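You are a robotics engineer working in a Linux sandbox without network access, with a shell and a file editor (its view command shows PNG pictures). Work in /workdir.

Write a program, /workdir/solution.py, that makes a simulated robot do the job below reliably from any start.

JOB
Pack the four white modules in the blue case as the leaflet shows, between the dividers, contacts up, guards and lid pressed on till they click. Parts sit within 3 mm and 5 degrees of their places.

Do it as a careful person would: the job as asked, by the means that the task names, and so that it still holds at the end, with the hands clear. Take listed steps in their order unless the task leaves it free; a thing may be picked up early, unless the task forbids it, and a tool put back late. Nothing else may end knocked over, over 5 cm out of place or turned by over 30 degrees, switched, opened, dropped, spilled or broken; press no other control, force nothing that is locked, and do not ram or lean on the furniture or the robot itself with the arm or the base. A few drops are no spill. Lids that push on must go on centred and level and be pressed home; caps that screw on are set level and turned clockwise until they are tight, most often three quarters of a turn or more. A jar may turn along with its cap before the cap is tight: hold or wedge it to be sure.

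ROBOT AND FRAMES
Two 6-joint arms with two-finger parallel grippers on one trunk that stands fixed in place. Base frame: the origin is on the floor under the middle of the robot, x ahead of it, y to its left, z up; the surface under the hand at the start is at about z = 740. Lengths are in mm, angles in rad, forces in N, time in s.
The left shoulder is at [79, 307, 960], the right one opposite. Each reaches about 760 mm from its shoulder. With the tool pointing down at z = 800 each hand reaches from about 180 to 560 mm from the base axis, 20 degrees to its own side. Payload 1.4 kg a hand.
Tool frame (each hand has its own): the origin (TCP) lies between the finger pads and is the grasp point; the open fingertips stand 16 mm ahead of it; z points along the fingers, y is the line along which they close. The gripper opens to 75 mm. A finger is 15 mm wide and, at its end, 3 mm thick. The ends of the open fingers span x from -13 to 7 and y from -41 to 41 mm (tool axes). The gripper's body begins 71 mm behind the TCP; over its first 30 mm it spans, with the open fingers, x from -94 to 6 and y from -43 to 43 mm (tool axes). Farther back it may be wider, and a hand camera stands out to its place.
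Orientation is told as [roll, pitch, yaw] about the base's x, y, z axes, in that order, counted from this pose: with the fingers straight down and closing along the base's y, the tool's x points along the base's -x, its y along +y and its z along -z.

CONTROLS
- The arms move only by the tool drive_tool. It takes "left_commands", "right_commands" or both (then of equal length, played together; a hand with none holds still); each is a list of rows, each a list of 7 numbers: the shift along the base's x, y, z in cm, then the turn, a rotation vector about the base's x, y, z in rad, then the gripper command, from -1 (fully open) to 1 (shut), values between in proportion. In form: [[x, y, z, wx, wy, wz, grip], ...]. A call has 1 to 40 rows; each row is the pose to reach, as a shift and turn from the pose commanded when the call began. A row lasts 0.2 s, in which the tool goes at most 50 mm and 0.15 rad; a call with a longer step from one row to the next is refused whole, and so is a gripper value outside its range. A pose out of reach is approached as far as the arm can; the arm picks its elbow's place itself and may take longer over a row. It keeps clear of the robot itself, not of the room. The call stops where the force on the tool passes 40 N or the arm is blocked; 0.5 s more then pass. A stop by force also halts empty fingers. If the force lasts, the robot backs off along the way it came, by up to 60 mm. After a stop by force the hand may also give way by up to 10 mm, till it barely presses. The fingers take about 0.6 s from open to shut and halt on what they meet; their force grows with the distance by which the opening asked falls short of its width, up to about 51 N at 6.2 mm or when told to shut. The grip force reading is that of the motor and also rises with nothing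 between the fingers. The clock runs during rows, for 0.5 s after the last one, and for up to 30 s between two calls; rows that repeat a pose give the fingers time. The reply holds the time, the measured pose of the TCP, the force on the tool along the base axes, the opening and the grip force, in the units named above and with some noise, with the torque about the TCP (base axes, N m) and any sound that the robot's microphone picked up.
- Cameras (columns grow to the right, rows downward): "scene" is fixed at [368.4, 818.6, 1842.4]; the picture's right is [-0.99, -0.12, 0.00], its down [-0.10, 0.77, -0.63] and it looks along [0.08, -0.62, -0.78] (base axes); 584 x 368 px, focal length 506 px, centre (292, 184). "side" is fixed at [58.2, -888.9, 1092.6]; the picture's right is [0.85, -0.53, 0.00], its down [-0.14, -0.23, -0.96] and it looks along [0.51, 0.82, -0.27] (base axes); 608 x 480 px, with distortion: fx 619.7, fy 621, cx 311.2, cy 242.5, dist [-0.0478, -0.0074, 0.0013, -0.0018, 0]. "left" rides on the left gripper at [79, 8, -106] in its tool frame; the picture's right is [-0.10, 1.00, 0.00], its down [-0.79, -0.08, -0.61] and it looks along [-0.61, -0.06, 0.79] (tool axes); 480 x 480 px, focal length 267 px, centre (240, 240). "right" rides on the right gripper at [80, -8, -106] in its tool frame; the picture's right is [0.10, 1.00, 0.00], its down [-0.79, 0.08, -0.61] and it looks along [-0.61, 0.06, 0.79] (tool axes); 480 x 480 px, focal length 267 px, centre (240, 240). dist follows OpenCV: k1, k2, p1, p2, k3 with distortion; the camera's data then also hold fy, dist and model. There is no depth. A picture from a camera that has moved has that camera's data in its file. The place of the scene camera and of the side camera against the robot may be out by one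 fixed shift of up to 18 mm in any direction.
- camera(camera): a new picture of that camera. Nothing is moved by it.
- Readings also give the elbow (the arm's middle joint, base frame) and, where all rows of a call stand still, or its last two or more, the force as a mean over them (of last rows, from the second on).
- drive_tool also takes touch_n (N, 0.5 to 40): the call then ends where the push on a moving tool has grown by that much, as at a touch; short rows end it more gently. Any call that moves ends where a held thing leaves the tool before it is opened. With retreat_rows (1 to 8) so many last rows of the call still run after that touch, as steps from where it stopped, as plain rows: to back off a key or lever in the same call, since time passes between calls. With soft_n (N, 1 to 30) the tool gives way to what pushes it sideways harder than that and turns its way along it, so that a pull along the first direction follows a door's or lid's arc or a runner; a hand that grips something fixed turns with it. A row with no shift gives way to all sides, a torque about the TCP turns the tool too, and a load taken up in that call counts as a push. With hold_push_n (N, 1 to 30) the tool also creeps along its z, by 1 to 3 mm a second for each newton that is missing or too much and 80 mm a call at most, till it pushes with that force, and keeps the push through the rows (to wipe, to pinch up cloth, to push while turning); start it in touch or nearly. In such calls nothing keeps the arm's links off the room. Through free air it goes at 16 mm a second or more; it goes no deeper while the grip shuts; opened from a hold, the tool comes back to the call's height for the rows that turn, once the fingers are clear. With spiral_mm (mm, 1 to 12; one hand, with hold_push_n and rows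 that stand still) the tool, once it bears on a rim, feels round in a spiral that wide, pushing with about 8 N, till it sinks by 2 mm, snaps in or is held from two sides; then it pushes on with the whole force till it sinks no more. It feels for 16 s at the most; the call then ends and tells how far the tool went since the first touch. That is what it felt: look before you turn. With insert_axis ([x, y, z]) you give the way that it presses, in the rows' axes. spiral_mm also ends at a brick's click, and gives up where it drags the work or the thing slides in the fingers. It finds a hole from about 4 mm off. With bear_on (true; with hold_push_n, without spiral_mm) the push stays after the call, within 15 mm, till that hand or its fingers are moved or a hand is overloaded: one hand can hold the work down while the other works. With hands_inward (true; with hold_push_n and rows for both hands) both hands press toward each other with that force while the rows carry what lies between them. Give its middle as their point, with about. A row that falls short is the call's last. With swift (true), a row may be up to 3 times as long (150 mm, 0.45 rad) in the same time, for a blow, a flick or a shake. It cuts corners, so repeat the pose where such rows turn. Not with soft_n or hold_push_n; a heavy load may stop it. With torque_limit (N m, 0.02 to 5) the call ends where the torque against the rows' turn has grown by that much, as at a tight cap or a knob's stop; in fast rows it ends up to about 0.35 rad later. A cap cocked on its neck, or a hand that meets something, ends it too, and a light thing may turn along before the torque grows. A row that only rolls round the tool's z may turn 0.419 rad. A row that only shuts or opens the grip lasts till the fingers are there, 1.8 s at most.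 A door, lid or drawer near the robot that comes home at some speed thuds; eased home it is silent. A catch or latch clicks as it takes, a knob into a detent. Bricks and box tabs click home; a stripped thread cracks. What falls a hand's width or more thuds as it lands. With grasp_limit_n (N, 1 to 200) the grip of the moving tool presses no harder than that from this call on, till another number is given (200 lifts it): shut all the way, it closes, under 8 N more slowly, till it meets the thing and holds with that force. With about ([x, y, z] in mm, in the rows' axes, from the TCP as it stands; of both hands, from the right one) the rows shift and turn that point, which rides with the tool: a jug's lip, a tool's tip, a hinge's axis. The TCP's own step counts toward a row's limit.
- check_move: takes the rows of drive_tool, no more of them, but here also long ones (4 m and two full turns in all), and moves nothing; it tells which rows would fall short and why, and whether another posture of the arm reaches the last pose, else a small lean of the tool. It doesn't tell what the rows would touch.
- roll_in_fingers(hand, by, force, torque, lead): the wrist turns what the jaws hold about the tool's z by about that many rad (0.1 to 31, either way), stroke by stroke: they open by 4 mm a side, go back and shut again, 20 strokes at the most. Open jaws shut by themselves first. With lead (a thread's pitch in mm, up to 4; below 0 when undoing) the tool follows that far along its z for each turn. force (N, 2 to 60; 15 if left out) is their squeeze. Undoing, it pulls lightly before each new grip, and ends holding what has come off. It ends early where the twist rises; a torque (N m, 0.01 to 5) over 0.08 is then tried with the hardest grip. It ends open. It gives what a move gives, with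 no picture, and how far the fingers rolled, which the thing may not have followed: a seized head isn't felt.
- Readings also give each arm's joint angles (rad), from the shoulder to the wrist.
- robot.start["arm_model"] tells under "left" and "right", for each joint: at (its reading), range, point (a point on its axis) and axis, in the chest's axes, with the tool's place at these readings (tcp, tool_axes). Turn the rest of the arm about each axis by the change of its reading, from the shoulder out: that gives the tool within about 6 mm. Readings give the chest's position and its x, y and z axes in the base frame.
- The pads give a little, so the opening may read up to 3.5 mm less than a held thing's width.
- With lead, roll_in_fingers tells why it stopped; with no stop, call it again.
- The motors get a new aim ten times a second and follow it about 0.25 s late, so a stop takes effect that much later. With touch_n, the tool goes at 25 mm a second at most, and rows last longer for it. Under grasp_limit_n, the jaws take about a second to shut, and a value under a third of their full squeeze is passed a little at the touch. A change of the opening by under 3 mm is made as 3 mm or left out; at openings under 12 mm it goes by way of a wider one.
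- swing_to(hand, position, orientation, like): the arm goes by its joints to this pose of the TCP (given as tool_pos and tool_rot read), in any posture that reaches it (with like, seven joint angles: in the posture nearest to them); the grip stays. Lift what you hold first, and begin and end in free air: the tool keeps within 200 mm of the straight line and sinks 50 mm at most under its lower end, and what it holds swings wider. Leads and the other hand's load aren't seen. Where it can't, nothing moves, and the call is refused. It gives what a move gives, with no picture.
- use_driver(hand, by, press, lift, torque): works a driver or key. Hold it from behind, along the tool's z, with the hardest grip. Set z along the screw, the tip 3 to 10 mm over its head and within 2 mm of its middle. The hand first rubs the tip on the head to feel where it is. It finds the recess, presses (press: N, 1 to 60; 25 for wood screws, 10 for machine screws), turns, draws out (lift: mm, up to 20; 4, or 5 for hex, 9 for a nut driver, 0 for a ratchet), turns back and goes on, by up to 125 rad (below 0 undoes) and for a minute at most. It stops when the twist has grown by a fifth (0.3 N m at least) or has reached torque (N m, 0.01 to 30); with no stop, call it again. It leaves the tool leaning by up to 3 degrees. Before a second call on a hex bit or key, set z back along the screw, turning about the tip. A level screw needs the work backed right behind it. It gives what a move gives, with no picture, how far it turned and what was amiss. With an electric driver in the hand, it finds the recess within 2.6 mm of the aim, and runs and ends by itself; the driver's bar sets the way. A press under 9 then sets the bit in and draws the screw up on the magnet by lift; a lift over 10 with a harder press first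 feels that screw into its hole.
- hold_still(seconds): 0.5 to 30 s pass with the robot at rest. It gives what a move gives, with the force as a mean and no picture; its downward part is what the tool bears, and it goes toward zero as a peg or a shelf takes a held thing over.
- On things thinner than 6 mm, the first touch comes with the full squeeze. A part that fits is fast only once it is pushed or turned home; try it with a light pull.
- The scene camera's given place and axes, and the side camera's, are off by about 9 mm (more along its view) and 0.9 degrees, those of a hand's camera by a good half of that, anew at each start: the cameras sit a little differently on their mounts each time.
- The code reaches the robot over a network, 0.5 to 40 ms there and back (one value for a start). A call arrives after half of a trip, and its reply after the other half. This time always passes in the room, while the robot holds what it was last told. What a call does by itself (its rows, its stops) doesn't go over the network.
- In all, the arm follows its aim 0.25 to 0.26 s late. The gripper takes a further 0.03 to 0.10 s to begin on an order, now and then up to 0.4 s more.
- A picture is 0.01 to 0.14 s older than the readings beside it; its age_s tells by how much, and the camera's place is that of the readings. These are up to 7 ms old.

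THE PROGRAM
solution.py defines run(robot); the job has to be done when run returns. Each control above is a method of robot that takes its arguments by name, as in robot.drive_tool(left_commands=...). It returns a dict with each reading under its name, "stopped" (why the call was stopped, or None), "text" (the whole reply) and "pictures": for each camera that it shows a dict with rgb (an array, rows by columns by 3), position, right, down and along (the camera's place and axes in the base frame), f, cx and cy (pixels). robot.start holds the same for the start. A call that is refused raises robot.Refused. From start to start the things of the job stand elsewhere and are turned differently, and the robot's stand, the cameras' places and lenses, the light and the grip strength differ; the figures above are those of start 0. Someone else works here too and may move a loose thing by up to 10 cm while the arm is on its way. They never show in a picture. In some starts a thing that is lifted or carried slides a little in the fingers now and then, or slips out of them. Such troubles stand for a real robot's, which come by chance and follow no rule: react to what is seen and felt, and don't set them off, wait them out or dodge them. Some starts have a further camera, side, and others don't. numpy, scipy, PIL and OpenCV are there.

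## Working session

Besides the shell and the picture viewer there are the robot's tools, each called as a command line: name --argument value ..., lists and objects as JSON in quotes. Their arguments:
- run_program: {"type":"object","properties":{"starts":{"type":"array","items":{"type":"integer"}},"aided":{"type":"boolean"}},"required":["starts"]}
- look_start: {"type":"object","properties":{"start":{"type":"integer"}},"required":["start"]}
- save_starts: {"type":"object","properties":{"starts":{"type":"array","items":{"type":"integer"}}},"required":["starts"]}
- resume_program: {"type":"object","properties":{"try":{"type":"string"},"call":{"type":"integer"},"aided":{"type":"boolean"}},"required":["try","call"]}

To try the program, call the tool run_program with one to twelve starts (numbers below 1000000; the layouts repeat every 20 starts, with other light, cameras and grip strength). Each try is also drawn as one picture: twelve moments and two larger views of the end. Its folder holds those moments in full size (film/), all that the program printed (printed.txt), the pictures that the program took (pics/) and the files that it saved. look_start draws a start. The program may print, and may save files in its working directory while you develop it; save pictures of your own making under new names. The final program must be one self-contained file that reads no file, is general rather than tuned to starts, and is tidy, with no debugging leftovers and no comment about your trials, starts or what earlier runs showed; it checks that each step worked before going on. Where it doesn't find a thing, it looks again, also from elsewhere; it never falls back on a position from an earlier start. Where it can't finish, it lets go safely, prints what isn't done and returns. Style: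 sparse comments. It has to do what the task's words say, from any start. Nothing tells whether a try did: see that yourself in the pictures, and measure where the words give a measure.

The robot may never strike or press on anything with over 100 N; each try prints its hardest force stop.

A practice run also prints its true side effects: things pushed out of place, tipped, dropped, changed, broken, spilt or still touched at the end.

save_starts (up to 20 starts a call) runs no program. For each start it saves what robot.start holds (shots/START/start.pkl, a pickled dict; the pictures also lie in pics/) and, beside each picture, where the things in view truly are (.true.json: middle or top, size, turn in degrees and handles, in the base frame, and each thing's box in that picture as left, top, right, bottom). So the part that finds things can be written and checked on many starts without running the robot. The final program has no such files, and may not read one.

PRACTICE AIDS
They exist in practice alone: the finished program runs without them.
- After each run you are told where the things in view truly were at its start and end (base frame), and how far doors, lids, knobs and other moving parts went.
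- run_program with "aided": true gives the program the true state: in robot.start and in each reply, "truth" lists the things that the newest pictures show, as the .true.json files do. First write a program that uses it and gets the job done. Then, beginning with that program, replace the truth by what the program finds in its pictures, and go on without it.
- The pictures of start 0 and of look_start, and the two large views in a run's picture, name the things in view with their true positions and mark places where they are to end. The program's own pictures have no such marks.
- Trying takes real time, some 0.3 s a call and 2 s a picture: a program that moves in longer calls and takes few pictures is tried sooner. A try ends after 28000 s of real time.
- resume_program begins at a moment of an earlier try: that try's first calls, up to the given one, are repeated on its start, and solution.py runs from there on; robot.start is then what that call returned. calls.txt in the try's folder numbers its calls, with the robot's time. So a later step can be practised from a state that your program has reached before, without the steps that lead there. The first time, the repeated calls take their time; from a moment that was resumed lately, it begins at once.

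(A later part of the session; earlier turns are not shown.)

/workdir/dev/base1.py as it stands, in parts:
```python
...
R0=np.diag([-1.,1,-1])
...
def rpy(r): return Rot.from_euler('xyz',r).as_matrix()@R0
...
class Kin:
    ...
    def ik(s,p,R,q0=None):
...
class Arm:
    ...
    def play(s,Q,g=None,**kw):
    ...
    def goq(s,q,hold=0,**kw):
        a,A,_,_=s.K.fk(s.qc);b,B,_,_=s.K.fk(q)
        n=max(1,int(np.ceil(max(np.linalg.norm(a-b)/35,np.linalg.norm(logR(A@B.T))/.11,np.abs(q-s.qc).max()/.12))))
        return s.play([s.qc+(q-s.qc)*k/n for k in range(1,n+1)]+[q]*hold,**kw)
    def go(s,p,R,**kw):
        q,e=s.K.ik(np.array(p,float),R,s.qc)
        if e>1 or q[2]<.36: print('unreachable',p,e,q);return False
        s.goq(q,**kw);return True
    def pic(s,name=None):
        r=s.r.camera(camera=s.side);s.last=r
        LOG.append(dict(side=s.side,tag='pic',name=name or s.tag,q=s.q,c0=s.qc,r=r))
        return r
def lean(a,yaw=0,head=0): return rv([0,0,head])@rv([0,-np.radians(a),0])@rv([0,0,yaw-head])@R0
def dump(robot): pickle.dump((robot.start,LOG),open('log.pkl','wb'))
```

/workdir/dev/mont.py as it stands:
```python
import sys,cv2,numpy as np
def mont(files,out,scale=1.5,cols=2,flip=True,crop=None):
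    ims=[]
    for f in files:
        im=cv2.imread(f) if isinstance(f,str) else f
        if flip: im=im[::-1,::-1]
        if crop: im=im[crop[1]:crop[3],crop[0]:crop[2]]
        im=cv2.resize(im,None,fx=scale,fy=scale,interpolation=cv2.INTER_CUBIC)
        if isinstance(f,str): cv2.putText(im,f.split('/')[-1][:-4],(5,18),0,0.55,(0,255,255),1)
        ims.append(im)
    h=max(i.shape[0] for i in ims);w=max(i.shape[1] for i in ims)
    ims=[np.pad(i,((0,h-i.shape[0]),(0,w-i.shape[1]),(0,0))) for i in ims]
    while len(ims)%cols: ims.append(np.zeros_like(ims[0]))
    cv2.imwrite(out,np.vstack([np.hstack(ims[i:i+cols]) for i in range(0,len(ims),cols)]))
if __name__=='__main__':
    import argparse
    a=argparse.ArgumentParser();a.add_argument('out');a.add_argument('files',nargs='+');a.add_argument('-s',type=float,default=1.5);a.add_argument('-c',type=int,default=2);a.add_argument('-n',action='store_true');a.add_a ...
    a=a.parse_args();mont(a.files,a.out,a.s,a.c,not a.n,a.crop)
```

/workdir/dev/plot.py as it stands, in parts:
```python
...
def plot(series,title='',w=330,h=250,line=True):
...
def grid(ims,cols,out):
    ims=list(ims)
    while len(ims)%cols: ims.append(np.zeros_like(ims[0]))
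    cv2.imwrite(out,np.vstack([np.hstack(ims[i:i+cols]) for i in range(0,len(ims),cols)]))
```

```bash
cd /workdir; cat > dev/an2.py <<'EOF'
import sys;sys.path.insert(0,'dev')
from kin import *;from plot import *
np.set_printoptions(precision=1,suppress=True,linewidth=150)
st,log=pickle.load(open(f'runs/005_start11/log.pkl','rb'))
ims=[];i2=[]
for j in range(6):
    S=[]
    for tag in ['fine','step10','step20']:
        rr=[l for l in log if l['tag']==tag]
        S.append(([1000*abs(l['Q'][-1][j]-log[0]['Q'][-1][j]) for l in rr],[1000*(l['q'][j]-l['Q'][-1][j]) for l in rr]))
    ims.append(plot(S,f'j{j} err vs cmd'))
    rr=[l for l in log if l['tag']=='pulse']
    i2.append(plot([([1000*(l['Q'][0][j]-l['q0'][j]) for l in rr],[1000*(l['q'][j]-l['q0'][j]) for l in rr])],f'j{j} move vs pulse',line=False))
grid(ims+i2,3,'view/a.png')
for tag in ['rep','dither']:
    E=np.array([1000*(l['q']-l['Q'][-1]) for l in log if l['tag']==tag]);print(tag,E.mean(0),E.std(0))
EOF
python3 dev/an2.py
```

```text
Traceback (most recent call last):
  File "/workdir/dev/an2.py", line 4, in <module>
    st,log=pickle.load(open(f'runs/005_start11/log.pkl','rb'))
                       ~~~~^^^^^^^^^^^^^^^^^^^^^^^^^^^^^^^^^^
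FileNotFoundError: [Errno 2] No such file or directory: 'runs/005_start11/log.pkl'
```

View /workdir/view/a.png

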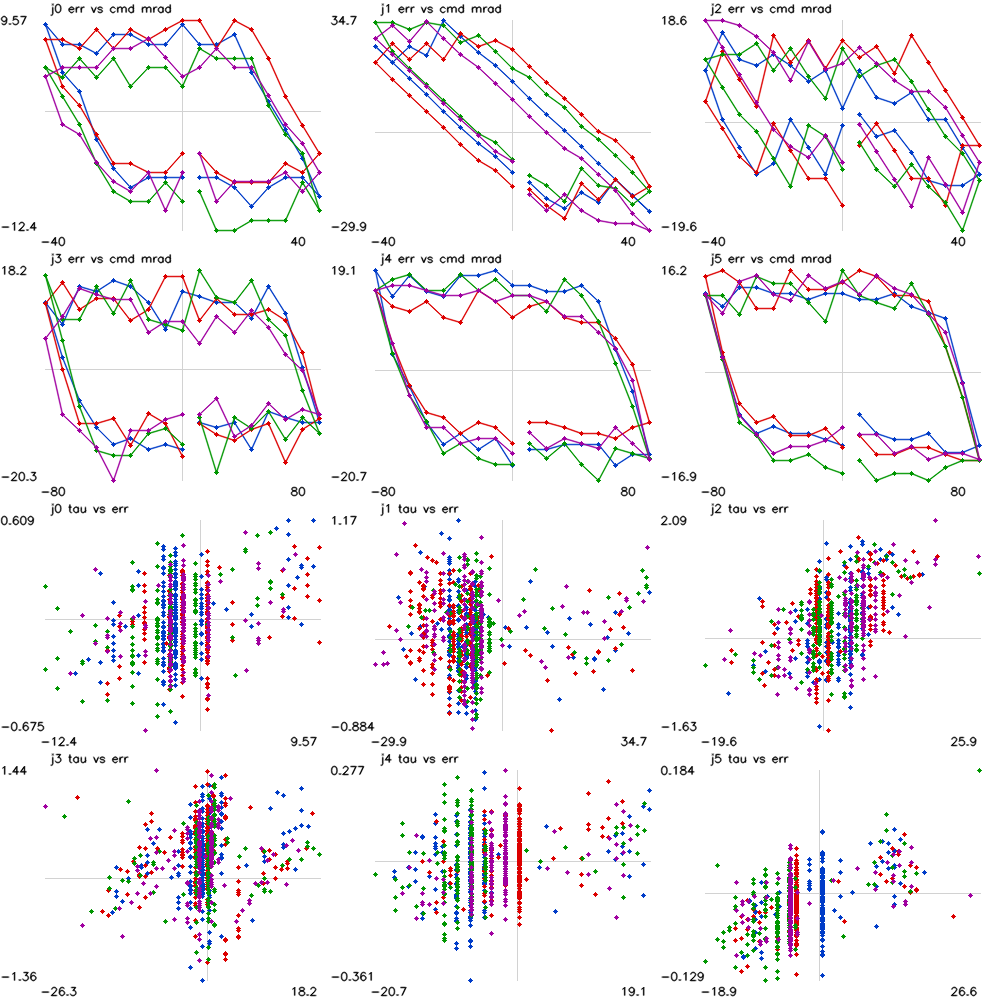

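```bash
cd /workdir; cat dev/base1.py > solution.py; cat >> solution.py <<'EOF'
def run(robot):
    try: main(robot)
    finally: dump(robot)
def main(robot):
    A=Arm(robot,'right');K=A.K;rng=np.random.default_rng(0)
    A.go([430,-200,880.],rpy([0,0,.3]));q0=A.qc.copy()
    sg=np.array([1,1,-1,1,1,1.])
    A.goq(q0-.05*sg);A.goq(q0)
    A.tag='fine'
    for k in range(1,50): A.play([q0+k*.001*sg])
    A.tag='x'; A.goq(q0-.05*sg);A.goq(q0);A.tag='step10'
    for k in range(1,10): A.play([q0+k*.01*sg])
    A.tag='x'; A.goq(q0-.05*sg);A.goq(q0);A.tag='step20'
    for k in range(1,6): A.play([q0+k*.02*sg])
    A.tag='x'; A.goq(q0)
    for k in range(12):
        A.tag='x';A.goq(q0-.06*sg);A.tag='rep';A.play([q0-.06*sg*(1-f) for f in (.33,.66,1)])
    for k in range(20):
        A.tag='dither';q=q0+rng.normal(0,.01,6);d=np.array([.012,.035,.022,.02,.02,.02])*sg
        A.play([q+d*f*(-1)**i for i,f in enumerate(np.linspace(1.6,0,12))],swift=True)
    for k in range(80):
        A.tag='pulse';q=A.q;d=np.array([.007,.025,.012,.013,.015,.013])*np.where(rng.normal(0,.02,6)>q-q0,1,-1)*rng.uniform(.8,2.4,6)
        A.play([q+d,q],swift=True)
    A.tag='check'
    r=robot.check_move(right_commands=[[30,0,0,0,0,0,-1],[60,0,0,0,0,0,-1]]);print(r['text'],r.keys())
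    r=robot.check_move(right_commands=[[0,0,0,0,0,0,-1]]);print(r['text'])
EOF
sed -i 's/005_start11/006_start11/' dev/an2.py
```

```text
(no output)
```

run_program --starts '[11]' --aided true

```text
start 11: the program ran to its end; ended at 209 s after 197 calls; force stops 0; side effects: none; picture: runs/006_start11/film.png
truly, at the start (base frame, mm): transit case middle [465.0, -310.0, 764.0], turned -88.0 degrees; long divider middle [495.0, -20.0, 771.0], turned -90.0 degrees; long divider middle [540.0, -20.0, 771.0], turned -90.0 degrees; cross divider middle [450.0, -20.0, 771.0], turned -90.0 degrees; white module middle [271.0, -339.0, 772.0], turned 32.0 degrees; white module middle [435.0, -534.0, 772.0], turned 10.0 degrees; white module middle [294.0, -576.0, 772.0], turned 7.0 degrees; white module middle [328.0, -657.0, 772.0], turned -13.0 degrees; contact guard middle [341.0, -176.0, 746.0], turned -3.0 degrees; contact guard middle [318.0, -105.0, 746.0], turned 19.0 degrees; contact guard middle [303.0, 21.0, 746.0], turned -8.0 degrees; contact guard middle [304.0, 98.0, 746.0], turned -20.0 degrees; case lid middle [615.0, -581.0, 773.0], turned -111.0 degrees
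truly, at the end (base frame, mm): transit case middle [465.0, -310.0, 764.0], turned -88.0 degrees; long divider middle [495.0, -20.0, 771.0], turned -90.0 degrees; long divider middle [540.0, -20.0, 771.0], turned -90.0 degrees; cross divider middle [450.0, -20.0, 771.0], turned -90.0 degrees; white module middle [271.0, -339.0, 772.0], turned 32.0 degrees; white module middle [435.0, -534.0, 772.0], turned 10.0 degrees; white module middle [294.0, -576.0, 772.0], turned 7.0 degrees; white module middle [328.0, -657.0, 772.0], turned -13.0 degrees; contact guard middle [341.0, -176.0, 746.0], turned -3.0 degrees; contact guard middle [318.0, -105.0, 746.0], turned 19.0 degrees; contact guard middle [303.0, 21.0, 746.0], turned -8.0 degrees; contact guard middle [304.0, 98.0, 746.0], turned -20.0 degrees; case lid middle [615.0, -581.0, 773.0], turned -111.0 degrees; leaflet middle [756.0, -208.0, 873.0], turned -107.0 degrees
right hand would fall short: row 1, 2 (row 1: joint 4 at its end (1 is at the shoulder); short by 217.0 mm and 0.0 rad; no clear posture reaches the last pose from here) dict_keys(['stopped', 'text', 'right hand would fall short', 'truth', 'pictures'])
every row is in reach
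```

```bash
cd /workdir; python3 dev/an2.py
```

```text
rep [-10.3 -25.1  17.8 -12.7 -18.7 -19.9] [1.9 3.  3.7 3.  1.  2.7]
dither [-5.   6.3  2.9  1.2  1.3 -2.5] [1.1 4.  3.2 2.3 2.7 2.2]
```

View /workdir/view/a.png

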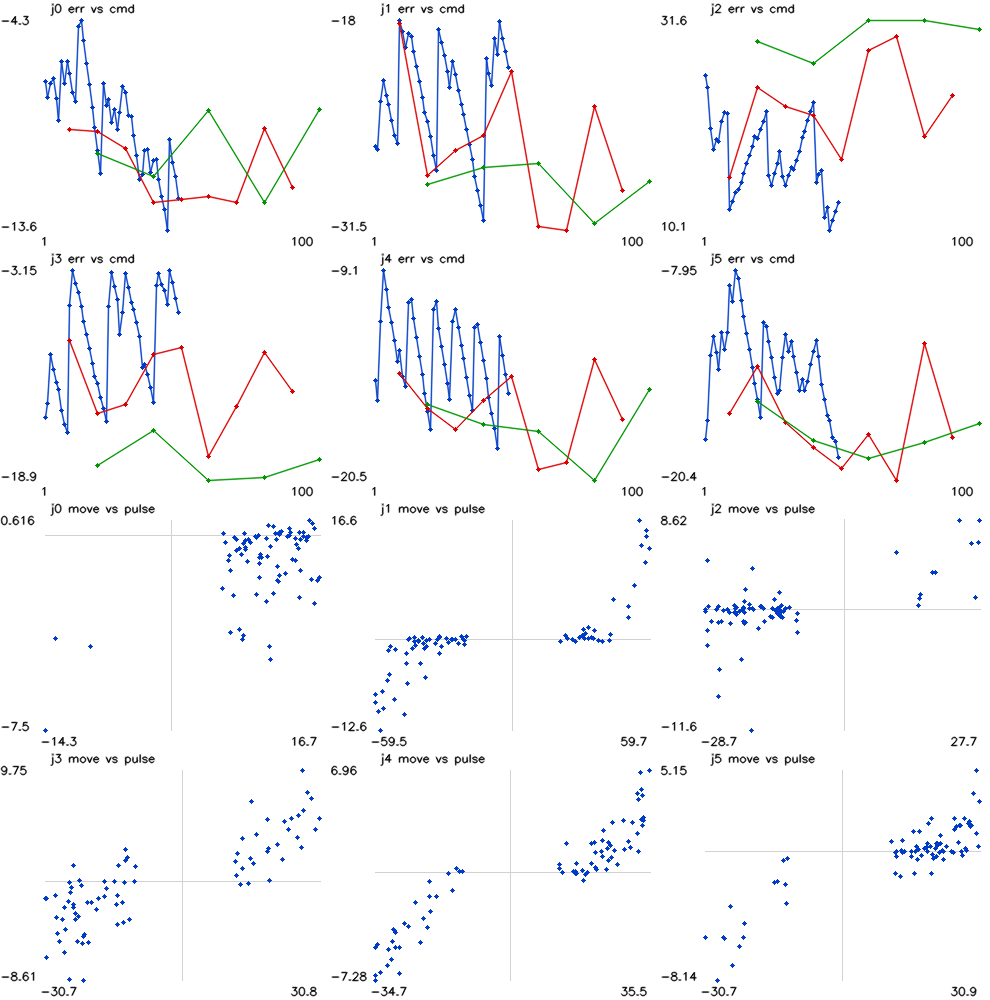

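```bash
cd /workdir; python3 - <<'EOF'
import pickle,numpy as np
np.set_printoptions(precision=1,suppress=True,linewidth=150)
st,log=pickle.load(open(f'runs/006_start11/log.pkl','rb'))
t=0
for i,l in enumerate(log):
    dt=l['r']['time_s']-t;t=l['r']['time_s']
    if l['tag'] in('rep','x','') or (l['tag']=='dither' and i%3==0): print(l['tag'],len(l['Q']),round(dt,2),1000*(l['q']-l['Q'][-1]),l['r']['stopped'])
for l in [l for l in log if l['tag']=='pulse'][::8]: print(1000*(l['q']-log[0]['Q'][-1]),l['r']['right_force'],l['r']['right_moment'])
print(log[-1]['r']['text'])
EOF
```

```text
 7 2.0 [ -7.4 -13.7  26.9  10.9 -15.6   9.3] None
 1 0.7 [ 0.5 23.9  1.4  9.3 20.5 15.8] None
 1 0.7 [ -7.6 -25.5  28.7 -21.8 -18.5 -21.8] None
x 2 0.9 [-2.6 20.4 -7.9 18.  22.1 19.6] None
x 1 0.7 [ -6.2 -27.5  21.7 -15.5 -22.5 -18.7] None
x 2 0.9 [ -4.7  17.4 -13.2  24.9  27.4  21.1] None
x 1 0.7 [ -4.1 -29.8  28.3 -17.6 -21.3 -22. ] None
x 2 0.9 [-4.2 22.6 -6.5 18.2 25.7 17.9] None
x 1 0.7 [-5.8 15.4 -4.8 19.3 23.6 11.8] None
rep 3 1.1 [-14.6 -16.7  11.5  -9.8 -20.6 -23.8] None
x 1 0.7 [ -4.3  34.2 -17.8  22.   19.9  14.9] None
rep 3 1.2 [ -9.4 -25.3  20.  -16.9 -17.9 -22.2] None
x 1 0.7 [ -1.5  32.  -12.3  17.1  20.2  15.2] None
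rep 3 1.1 [ -6.  -24.7  17.4 -15.6 -19.  -17. ] None
x 1 0.7 [ -3.9  30.3 -10.6  17.1  18.1  15.1] None
rep 3 1.1 [ -9.  -29.3  23.2 -15.4 -18.6 -16.6] None
x 1 0.8 [ -2.2  29.5 -10.9  17.   20.1  15. ] None
rep 3 1.1 [ -9.5 -25.4  18.1 -14.7 -18.7 -21.4] None
x 1 0.7 [ -6.1  29.5 -10.6  17.1  17.9  12.4] None
rep 3 1.3 [-11.7 -27.   22.  -15.  -17.4 -16.9] None
x 1 0.8 [ -3.2  30.4 -13.3  19.4  19.8  13.4] None
rep 3 1.1 [-10.  -24.1  14.8 -10.9 -18.3 -23.2] None
x 1 0.7 [ -4.3  34.5 -19.   22.   20.1  12.3] None
rep 3 1.1 [-11.3 -25.2  22.3 -15.1 -18.9 -18.7] None
x 1 0.7 [ -5.1  29.5 -14.2  20.6  18.   12. ] None
rep 3 1.2 [-11.2 -27.6  17.8  -8.3 -18.3 -23.7] None
x 1 0.7 [-3.2 29.6 -8.9 16.8 18.  12.6] None
rep 3 1.1 [-10.2 -27.4  20.  -13.  -20.5 -20.4] None
x 1 0.8 [ -0.2  27.  -11.8  15.5  20.4  13.7] None
rep 3 1.1 [-11.  -23.8  13.2  -9.9 -17.3 -18.6] None
x 1 0.8 [ -2.   30.  -12.3  22.   20.1  12.1] None
rep 3 1.1 [ -9.7 -25.   13.   -8.2 -18.7 -16.9] None
dither 12 2.9 [-4.6  1.3  8.3  2.7  2.9 -1.3] None
dither 12 2.9 [-5.3 10.8  2.9  3.6  2.5 -2.8] None
dither 12 3.0 [-6.8  1.   3.6  4.  -5.5 -3.7] None
dither 12 2.9 [-5.4  8.3  7.8 -0.8 -1.7 -2.9] None
dither 12 2.9 [-3.7  3.   2.1  1.2  0.3  2.5] None
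dither 12 3.0 [-7.2 11.6  3.8  4.1 -1.  -1.7] None
dither 12 2.9 [-7.2  9.7 -3.2  1.6 -1.9 -5.4] None
[-2.6  2.9  9.9  4.2  0.2  0.8] [0.5, 1.1, -0.4] [0.06, -0.02, 0.03]
[-22.2  19.   22.    5.5  -6.9  -9.3] [1.6, 1.8, 0.9] [-0.01, 0.0, -0.01]
[-28.8   1.8  15.1   9.1  -1.6 -16.9] [0.7, 1.0, -0.4] [0.0, 0.05, -0.04]
[-39.2  17.6  24.8  -1.  -17.3 -18.7] [-2.1, -1.2, 0.6] [-0.07, 0.0, -0.01]
[-48.1  13.6  30.    6.   -8.9 -22. ] [-0.6, 0.2, -0.1] [0.0, 0.01, 0.01]
[-49.9   7.2  34.2 -10.2   2.  -23.9] [1.1, -0.5, -0.1] [-0.02, -0.06, -0.03]
[-56.8  12.1  37.5  14.9  -5.1 -21.8] [-1.0, -0.3, 0.2] [-0.01, 0.02, -0.02]
[-61.8  13.9  36.9  15.8  -3.8 -23.8] [-0.4, -0.5, -0.4] [0.0, 0.03, -0.07]
[-80.9  10.3  27.   20.    3.3 -32.5] [3.2, 1.2, 1.5] [-0.01, 0.0, -0.04]
[-84.2   5.3  12.8  13.1  -0.  -29.3] [-0.6, 0.1, -0.5] [-0.02, 0.03, -0.03]
time_s: 208.5
left_tool_pos: [268.5, -22.4, 967.3]
left_tool_rot: [-0.011, 0.007, -0.016]
left_force: [-0.2, -0.3, -0.8]
left_moment: [-0.02, 0.0, -0.04]
left_gripper_width: 75.0
left_finger_force: 0.0
left_joint angles: [0.902, 0.548, 0.0, 1.175, 1.414, 1.559, 0.887]
left_elbow: [158.1, 176.1, 1185.0]
right_tool_pos: [432.2, -233.0, 879.9]
right_tool_rot: [0.004, 0.012, 0.236]
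right_force: [1.1, 0.7, 1.5]
right_moment: [0.03, -0.02, 0.01]
right_gripper_width: 75.0
right_finger_force: 0.0
right_joint angles: [0.183, 0.642, 0.0, 1.375, 1.136, 1.567, -0.052]
right_elbow: [234.9, -268.1, 1170.9]
right joints allow a turn about the tool's z of: [2.094, -2.094]
chest position: [0.1, -0.1, 960.0]
chest axes: [[1.0, 0.0, 0.0], [0.0, 1.0, 0.0], [0.0, 0.0, 1.0]]
```

```bash
cd /workdir; cat dev/base1.py > solution.py; cat >> solution.py <<'EOF'
def run(robot):
    try: main(robot)
    finally: dump(robot)
def view(A,T,z,yaw,ln,name,back=0):
    b=A.K.pt[0];head=np.arctan2(T[1]-b[1],T[0]-b[0])
    for extra in range(0,40,5):
        R=lean(ln+extra,yaw,head)
        d=R@np.array([-np.sin(.28+back),0,np.cos(.28+back)]);cam=R@np.array([80,0,-106.])
        k=(z+cam[2]-T[2])/-d[2]
        p=np.array(T)-k*d-cam
        q,e=A.K.ik(p,R,A.qc)
        if e<1 and q[2]>.4: break
    else: print('no',name,yaw);return
    A.goq(q);A.pic(name);return True
def main(robot):
    T={}
    for t in robot.start['truth']: T.setdefault(t['name'],[]).append(t)
    R=Arm(robot,'right');L=Arm(robot,'left')
    c=T['transit case'][0]['centre']
    if c[1]<-200:
        A=R;L.go([300,300,960],R0)
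        for yaw,z,ln in [(0,900,0),(0,850,20),(.7,880,0),(1.5,880,0),(1.5,845,0),(1.7,900,15),(-.7,880,0),(-1.5,880,0),(-1.5,845,0),(-1.2,845,25)]:
            view(A,c,z,yaw,ln,'case')
        for dy in (-90,90):
            view(A,[c[0],c[1]+dy,788],835,0,0,'case')
            view(A,[c[0]-20,c[1]+dy,788],835,0,35,'case',.1)
        view(A,c,870,.8,0,'case');q0=A.qc.copy()
        for j in range(6):
            a=[.02,.04,.03,.03,.035,.035][j]
            for f in (1,2,1,0,-1,-2,-1,0):
                q=q0.copy();q[j]+=f*a;A.goq(q);A.pic(f'play{j}')
        m=T['white module'][1]['centre']
        for yaw,z,ln in [(0,860,0),(.8,850,0),(1.2,850,0),(-.8,850,0),(-1.7,850,10),(-1.7,850,-10),(0,850,30)]:
            view(A,m,z,yaw,ln,'module')
        m=T['case lid'][0]['centre']
        for yaw,z,ln in [(0,900,0),(0,850,20),(.8,860,0),(1.2,860,0),(-.8,860,0),(-1.7,860,10)]:
            view(A,m,z,yaw,ln,'lid')
        A.go([420,-300,900],R0)
        for g in (-1,-.5,0,.5,.9,1):
            A.play([A.qc]*4,g=g);A.pic('grip')
    else:
        A=L;c=T['long divider'][0]['centre'];R.go([300,-300,960],R0)
        for yaw,z,ln in [(0,880,0),(0,840,0),(0,840,25),(0,840,45),(.7,850,0),(1.4,850,0),(-.7,850,0),(-1.4,850,0),(-1.7,840,0),(-1.7,880,0)]:
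            view(A,c,z,yaw,ln,'rack')
        for x in (500,590):
            view(A,[x,230,780],835,0,20,'rack',.1)
        m=T['contact guard'][1]['centre']
        for yaw,z,ln in [(0,820,0),(0,790,0),(-.5,780,25),(.8,790,0),(1.1,790,20),(-.8,790,0),(-1.7,790,0),(-2,780,-15)]:
            view(A,m,z,yaw,ln,'guard')
        A.go([400,300,900],R0)
        for g in (-1,-.5,0,.5,.9,1):
            A.play([A.qc]*4,g=g);A.pic('grip')
EOF
```

```text
(no output)
```

run_program --starts '[11,10]' --aided true

```text
start 11: the program crashed; ended at 5 s after 3 calls; force stops 0; side effects: none; picture: runs/007_start11/film.png
truly, at the start (base frame, mm): transit case middle [465.0, -310.0, 764.0], turned -88.0 degrees; long divider middle [495.0, -20.0, 771.0], turned -90.0 degrees; long divider middle [540.0, -20.0, 771.0], turned -90.0 degrees; cross divider middle [450.0, -20.0, 771.0], turned -90.0 degrees; white module middle [271.0, -339.0, 772.0], turned 32.0 degrees; white module middle [435.0, -534.0, 772.0], turned 10.0 degrees; white module middle [294.0, -576.0, 772.0], turned 7.0 degrees; white module middle [328.0, -657.0, 772.0], turned -13.0 degrees; contact guard middle [341.0, -176.0, 746.0], turned -3.0 degrees; contact guard middle [318.0, -105.0, 746.0], turned 19.0 degrees; contact guard middle [303.0, 21.0, 746.0], turned -8.0 degrees; contact guard middle [304.0, 98.0, 746.0], turned -20.0 degrees; case lid middle [615.0, -581.0, 773.0], turned -111.0 degrees
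truly, at the end (base frame, mm): transit case middle [465.0, -310.0, 764.0], turned -88.0 degrees; long divider middle [495.0, -20.0, 771.0], turned -90.0 degrees; long divider middle [540.0, -20.0, 771.0], turned -90.0 degrees; cross divider middle [450.0, -20.0, 771.0], turned -90.0 degrees; white module middle [271.0, -339.0, 772.0], turned 32.0 degrees; white module middle [435.0, -534.0, 772.0], turned 10.0 degrees; white module middle [294.0, -576.0, 772.0], turned 7.0 degrees; white module middle [328.0, -657.0, 772.0], turned -13.0 degrees; contact guard middle [341.0, -176.0, 746.0], turned -3.0 degrees; contact guard middle [318.0, -105.0, 746.0], turned 19.0 degrees; contact guard middle [303.0, 21.0, 746.0], turned -8.0 degrees; contact guard middle [304.0, 98.0, 746.0], turned -20.0 degrees; case lid middle [615.0, -581.0, 773.0], turned -111.0 degrees; leaflet middle [756.0, -208.0, 873.0], turned -107.0 degrees
Traceback (most recent call last):
  File "solution.py", line 70, in run
    try: main(robot)
         ~~~~^^^^^^^
  File "solution.py", line 91, in main
    view(A,c,z,yaw,ln,'case')
    ~~~~^^^^^^^^^^^^^^^^^^^^^
  File "solution.py", line 82, in view
    A.goq(q);A.pic(name);return True
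             ~~~~~^^^^^^
  File "solution.py", line 65, in pic
    LOG.append(dict(side=s.side,tag='pic',name=name or s.tag,q=s.q,c0=s.qc,r=r))
                                                               ^^^
  File "solution.py", line 39, in q
    r=s.last;q=np.array(r[s.side+'_joint angles'])[[0,1,3,4,5,6]]
                        ~^^^^^^^^^^^^^^^^^^^^^^^^
KeyError: 'right_joint angles'

start 10: the program crashed; ended at 4 s after 3 calls; force stops 0; side effects: none; picture: runs/007_start10/film.png
truly, at the start (base frame, mm): transit case middle [536.0, -47.0, 764.0], turned -90.0 degrees; long divider middle [545.0, 230.0, 771.0], turned -90.0 degrees; long divider middle [590.0, 230.0, 771.0], turned -90.0 degrees; cross divider middle [500.0, 230.0, 771.0], turned -90.0 degrees; white module middle [370.0, -209.0, 772.0], turned 18.0 degrees; white module middle [398.0, -298.0, 772.0], turned -8.0 degrees; white module middle [406.0, -369.0, 772.0], turned 9.0 degrees; white module middle [462.0, -471.0, 772.0], turned 13.0 degrees; contact guard middle [330.0, 61.0, 746.0], turned -3.0 degrees; contact guard middle [376.0, 148.0, 746.0], turned -28.0 degrees; contact guard middle [462.0, 130.0, 746.0], turned -22.0 degrees; contact guard middle [415.0, 294.0, 746.0], turned -46.0 degrees; case lid middle [560.0, -296.0, 773.0], turned -85.0 degrees
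truly, at the end (base frame, mm): transit case middle [536.0, -47.0, 764.0], turned -90.0 degrees; long divider middle [545.0, 230.0, 771.0], turned -90.0 degrees; long divider middle [590.0, 230.0, 771.0], turned -90.0 degrees; cross divider middle [500.0, 230.0, 771.0], turned -90.0 degrees; white module middle [370.0, -209.0, 772.0], turned 18.0 degrees; white module middle [398.0, -298.0, 772.0], turned -8.0 degrees; white module middle [406.0, -369.0, 772.0], turned 9.0 degrees; white module middle [462.0, -471.0, 772.0], turned 13.0 degrees; contact guard middle [330.0, 61.0, 746.0], turned -3.0 degrees; contact guard middle [376.0, 148.0, 746.0], turned -28.0 degrees; contact guard middle [462.0, 130.0, 746.0], turned -22.0 degrees; contact guard middle [415.0, 294.0, 746.0], turned -46.0 degrees; case lid middle [560.0, -296.0, 773.0], turned -85.0 degrees; leaflet middle [809.0, 59.0, 873.0], turned -100.0 degrees
Traceback (most recent call last):
  File "solution.py", line 70, in run
    try: main(robot)
         ~~~~^^^^^^^
  File "solution.py", line 112, in main
    view(A,c,z,yaw,ln,'rack')
    ~~~~^^^^^^^^^^^^^^^^^^^^^
  File "solution.py", line 82, in view
    A.goq(q);A.pic(name);return True
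             ~~~~~^^^^^^
  File "solution.py", line 65, in pic
    LOG.append(dict(side=s.side,tag='pic',name=name or s.tag,q=s.q,c0=s.qc,r=r))
                                                               ^^^
  File "solution.py", line 39, in q
    r=s.last;q=np.array(r[s.side+'_joint angles'])[[0,1,3,4,5,6]]
                        ~^^^^^^^^^^^^^^^^^^^^^^^^
KeyError: 'left_joint angles'
```

```bash
cd /workdir; python3 - <<'EOF'
import sys;sys.path.insert(0,'dev')
import pickle,numpy as np,cv2
from mont import mont
for run,out in (('007_start11','a'),('007_start10','b')):
    st,log=pickle.load(open(f'runs/{run}/log.pkl','rb'))
    P=[l for l in log if l['tag']=='pic']
    ims=[]
    for i,l in enumerate(P):
        if l['name'].startswith('play'): continue
        im=l['r']['pictures'][l['side']]['rgb'][::-1,::-1,::-1].copy()
        cv2.putText(im,f"{i} {l['name']}",(5,30),0,1,(0,255,255),2);ims.append(im)
    mont(ims,f'view/{out}.png',.5,7,False)
EOF
```

```text
Traceback (most recent call last):
  File "<stdin>", line 12, in <module>
  File "/workdir/dev/mont.py", line 11, in mont
    h=max(i.shape[0] for i in ims);w=max(i.shape[1] for i in ims)
ValueError: max() iterable argument is empty
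```

View /workdir/view/a.png

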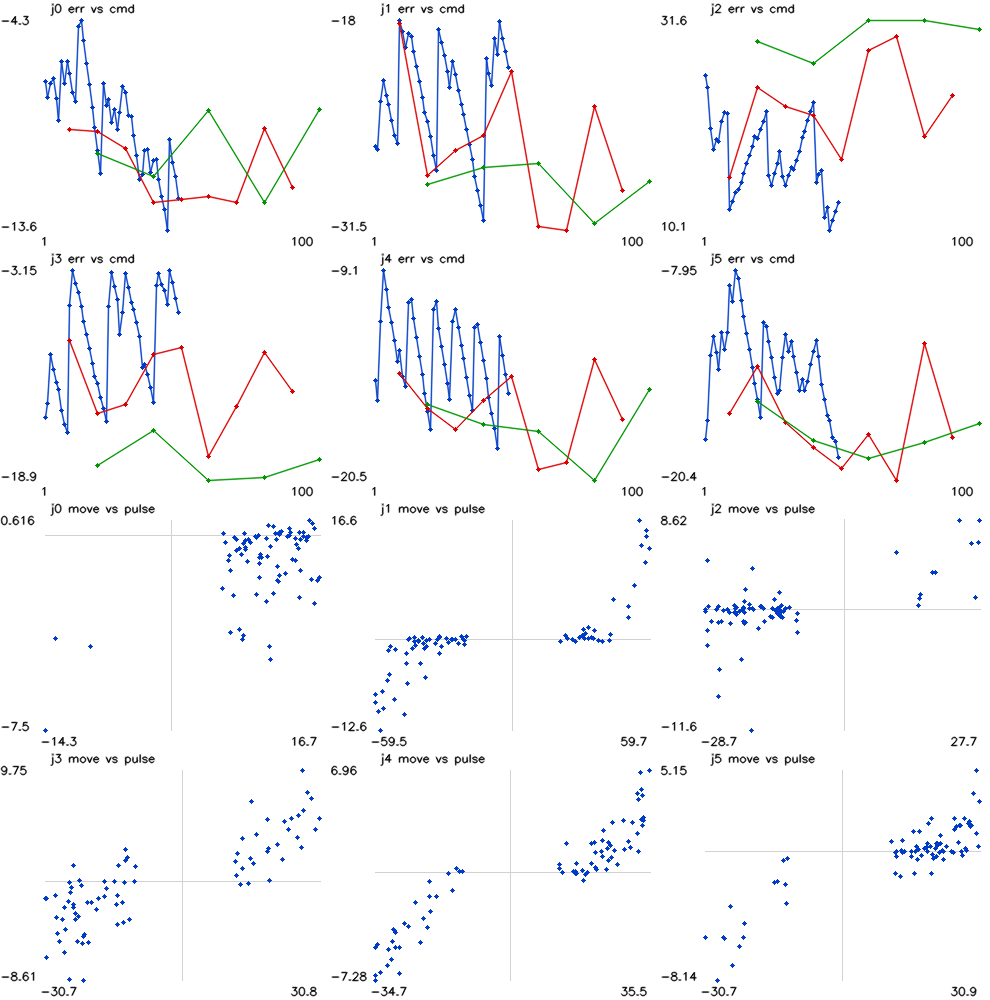

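View /workdir/view/b.png

```text
The path /workdir/view/b.png does not exist. Please provide a valid path.
```

```bash
cd /workdir; rm view/*.png; sed -i 's/r=s.r.camera(camera=s.side);s.last=r/s.play([s.qc]);r=s.r.camera(camera=s.side)/' dev/base1.py solution.py; python3 -c "
import pickle;r=pickle.load(open('runs/003_start0/case0.pkl','rb'));print({k:(v if k not in ('pictures','truth') else 1) for k,v in r.items()}); print(r['truth'][0])"
```

```text
{'stopped': None, 'text': 'taken', 'taken': '', 'truth': 1, 'pictures': 1}
{'name': 'transit case', 'centre': [572.0, -127.0, 764.0], 'size': [220.0, 115.0, 48.0], 'yaw': -23.0, 'tilt': 0, 'foot_top_z': [740.0, 788.0]}
```

run_program --starts '[11,10]' --aided true

```text
start 11: the program ran to its end; ended at 178 s after 248 calls; force stops 0; side effects: none; picture: runs/008_start11/film.png
truly, at the start (base frame, mm): transit case middle [465.0, -310.0, 764.0], turned -88.0 degrees; long divider middle [495.0, -20.0, 771.0], turned -90.0 degrees; long divider middle [540.0, -20.0, 771.0], turned -90.0 degrees; cross divider middle [450.0, -20.0, 771.0], turned -90.0 degrees; white module middle [271.0, -339.0, 772.0], turned 32.0 degrees; white module middle [435.0, -534.0, 772.0], turned 10.0 degrees; white module middle [294.0, -576.0, 772.0], turned 7.0 degrees; white module middle [328.0, -657.0, 772.0], turned -13.0 degrees; contact guard middle [341.0, -176.0, 746.0], turned -3.0 degrees; contact guard middle [318.0, -105.0, 746.0], turned 19.0 degrees; contact guard middle [303.0, 21.0, 746.0], turned -8.0 degrees; contact guard middle [304.0, 98.0, 746.0], turned -20.0 degrees; case lid middle [615.0, -581.0, 773.0], turned -111.0 degrees
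truly, at the end (base frame, mm): transit case middle [465.0, -310.0, 764.0], turned -88.0 degrees; long divider middle [495.0, -20.0, 771.0], turned -90.0 degrees; long divider middle [540.0, -20.0, 771.0], turned -90.0 degrees; cross divider middle [450.0, -20.0, 771.0], turned -90.0 degrees; white module middle [271.0, -339.0, 772.0], turned 32.0 degrees; white module middle [435.0, -534.0, 772.0], turned 10.0 degrees; white module middle [294.0, -576.0, 772.0], turned 7.0 degrees; white module middle [328.0, -657.0, 772.0], turned -13.0 degrees; contact guard middle [341.0, -176.0, 746.0], turned -3.0 degrees; contact guard middle [318.0, -105.0, 746.0], turned 19.0 degrees; contact guard middle [303.0, 21.0, 746.0], turned -8.0 degrees; contact guard middle [304.0, 98.0, 746.0], turned -20.0 degrees; case lid middle [615.0, -581.0, 773.0], turned -111.0 degrees; leaflet middle [756.0, -208.0, 873.0], turned -107.0 degrees

start 10: the program ran to its end; ended at 79 s after 80 calls; force stops 0; side effects: none; picture: runs/008_start10/film.png
truly, at the start (base frame, mm): transit case middle [536.0, -47.0, 764.0], turned -90.0 degrees; long divider middle [545.0, 230.0, 771.0], turned -90.0 degrees; long divider middle [590.0, 230.0, 771.0], turned -90.0 degrees; cross divider middle [500.0, 230.0, 771.0], turned -90.0 degrees; white module middle [370.0, -209.0, 772.0], turned 18.0 degrees; white module middle [398.0, -298.0, 772.0], turned -8.0 degrees; white module middle [406.0, -369.0, 772.0], turned 9.0 degrees; white module middle [462.0, -471.0, 772.0], turned 13.0 degrees; contact guard middle [330.0, 61.0, 746.0], turned -3.0 degrees; contact guard middle [376.0, 148.0, 746.0], turned -28.0 degrees; contact guard middle [462.0, 130.0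, 746.0], turned -22.0 degrees; contact guard middle [415.0, 294.0, 746.0], turned -46.0 degrees; case lid middle [560.0, -296.0, 773.0], turned -85.0 degrees
truly, at the end (base frame, mm): transit case middle [536.0, -47.0, 764.0], turned -90.0 degrees; long divider middle [544.0, 230.0, 771.0], turned -90.0 degrees; long divider middle [590.0, 230.0, 771.0], turned -90.0 degrees; cross divider middle [499.0, 229.0, 771.0], turned -90.0 degrees; white module middle [370.0, -209.0, 772.0], turned 18.0 degrees; white module middle [398.0, -298.0, 772.0], turned -8.0 degrees; white module middle [406.0, -369.0, 772.0], turned 9.0 degrees; white module middle [462.0, -471.0, 772.0], turned 13.0 degrees; contact guard middle [330.0, 61.0, 746.0], turned -3.0 degrees; contact guard middle [375.0, 149.0, 746.0], turned -29.0 degrees; contact guard middle [462.0, 130.0, 746.0], turned -22.0 degrees; contact guard middle [415.0, 294.0, 746.0], turned -46.0 degrees; case lid middle [560.0, -296.0, 773.0], turned -85.0 degrees
```

```bash
cd /workdir; python3 - <<'EOF'
import sys;sys.path.insert(0,'dev')
import pickle,numpy as np,cv2
from mont import mont
ims=[]
for run in ('008_start11','008_start10'):
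    st,log=pickle.load(open(f'runs/{run}/log.pkl','rb'))
    P=[l for l in log if l['tag']=='pic']
    for i,l in enumerate(P):
        if l['name'].startswith('play'): continue
        im=l['r']['pictures'][l['side']]['rgb'][::-1,::-1,::-1].copy()
        cv2.putText(im,f"{i} {l['name']}",(5,35),0,1.3,(0,255,255),3);ims.append(im)
mont(ims,f'view/a.png',.42,9,False)
EOF
```

```text
(no output)
```

View /workdir/view/a.png

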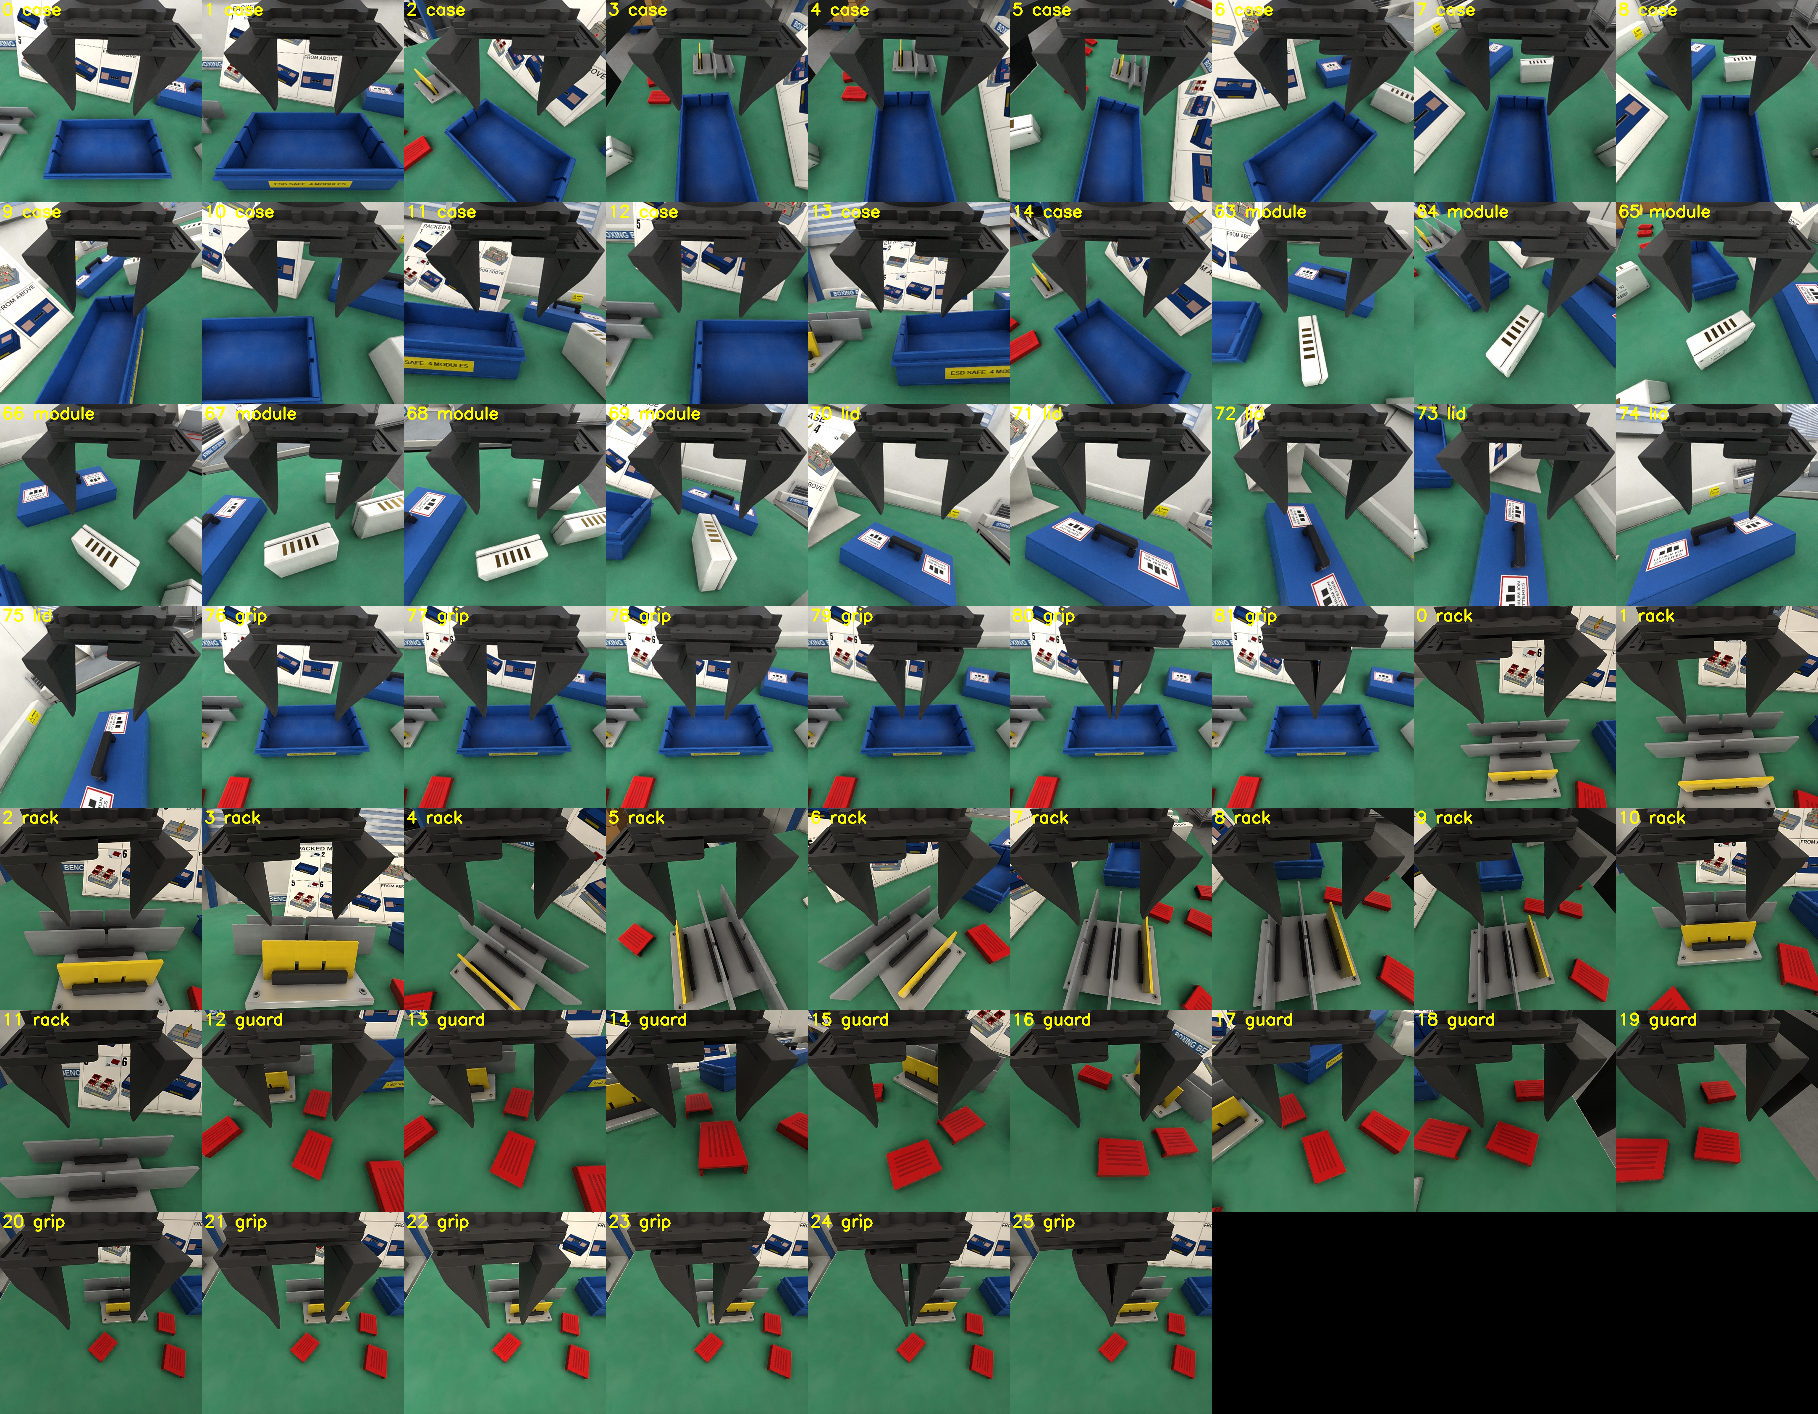

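```bash
cd /workdir; cat > dev/data.py <<'EOF'
import pickle,numpy as np,cv2
def pics(run):
    st,log=pickle.load(open(f'/workdir/runs/{run}/log.pkl','rb'))
    return st,[l for l in log if l['tag']=='pic']
def img(l): return l['r']['pictures'][l['side']]['rgb']
def crop(l,x,y,w,h,s,g=.7):
    im=img(l)[::-1,::-1,::-1][y:y+h,x:x+w]
    im=np.clip(255*(im/255.)**g,0,255).astype(np.uint8)
    return cv2.resize(im,None,fx=s,fy=s,interpolation=cv2.INTER_CUBIC)
EOF
python3 - <<'EOF'
import sys;sys.path.insert(0,'dev')
from data import *
from mont import mont
_,A=pics('008_start11');_,B=pics('008_start10')
mont([crop(A[11],170,250,140,170,4),crop(A[10],190,260,140,170,4),crop(A[69],180,260,140,190,3.6,1.5),crop(A[74],130,245,190,150,3),crop(B[14],205,250,140,160,4),crop(B[3],130,270,190,170,3)],'view/a.png',1,3,False)
EOF
```

```text
(no output)
```

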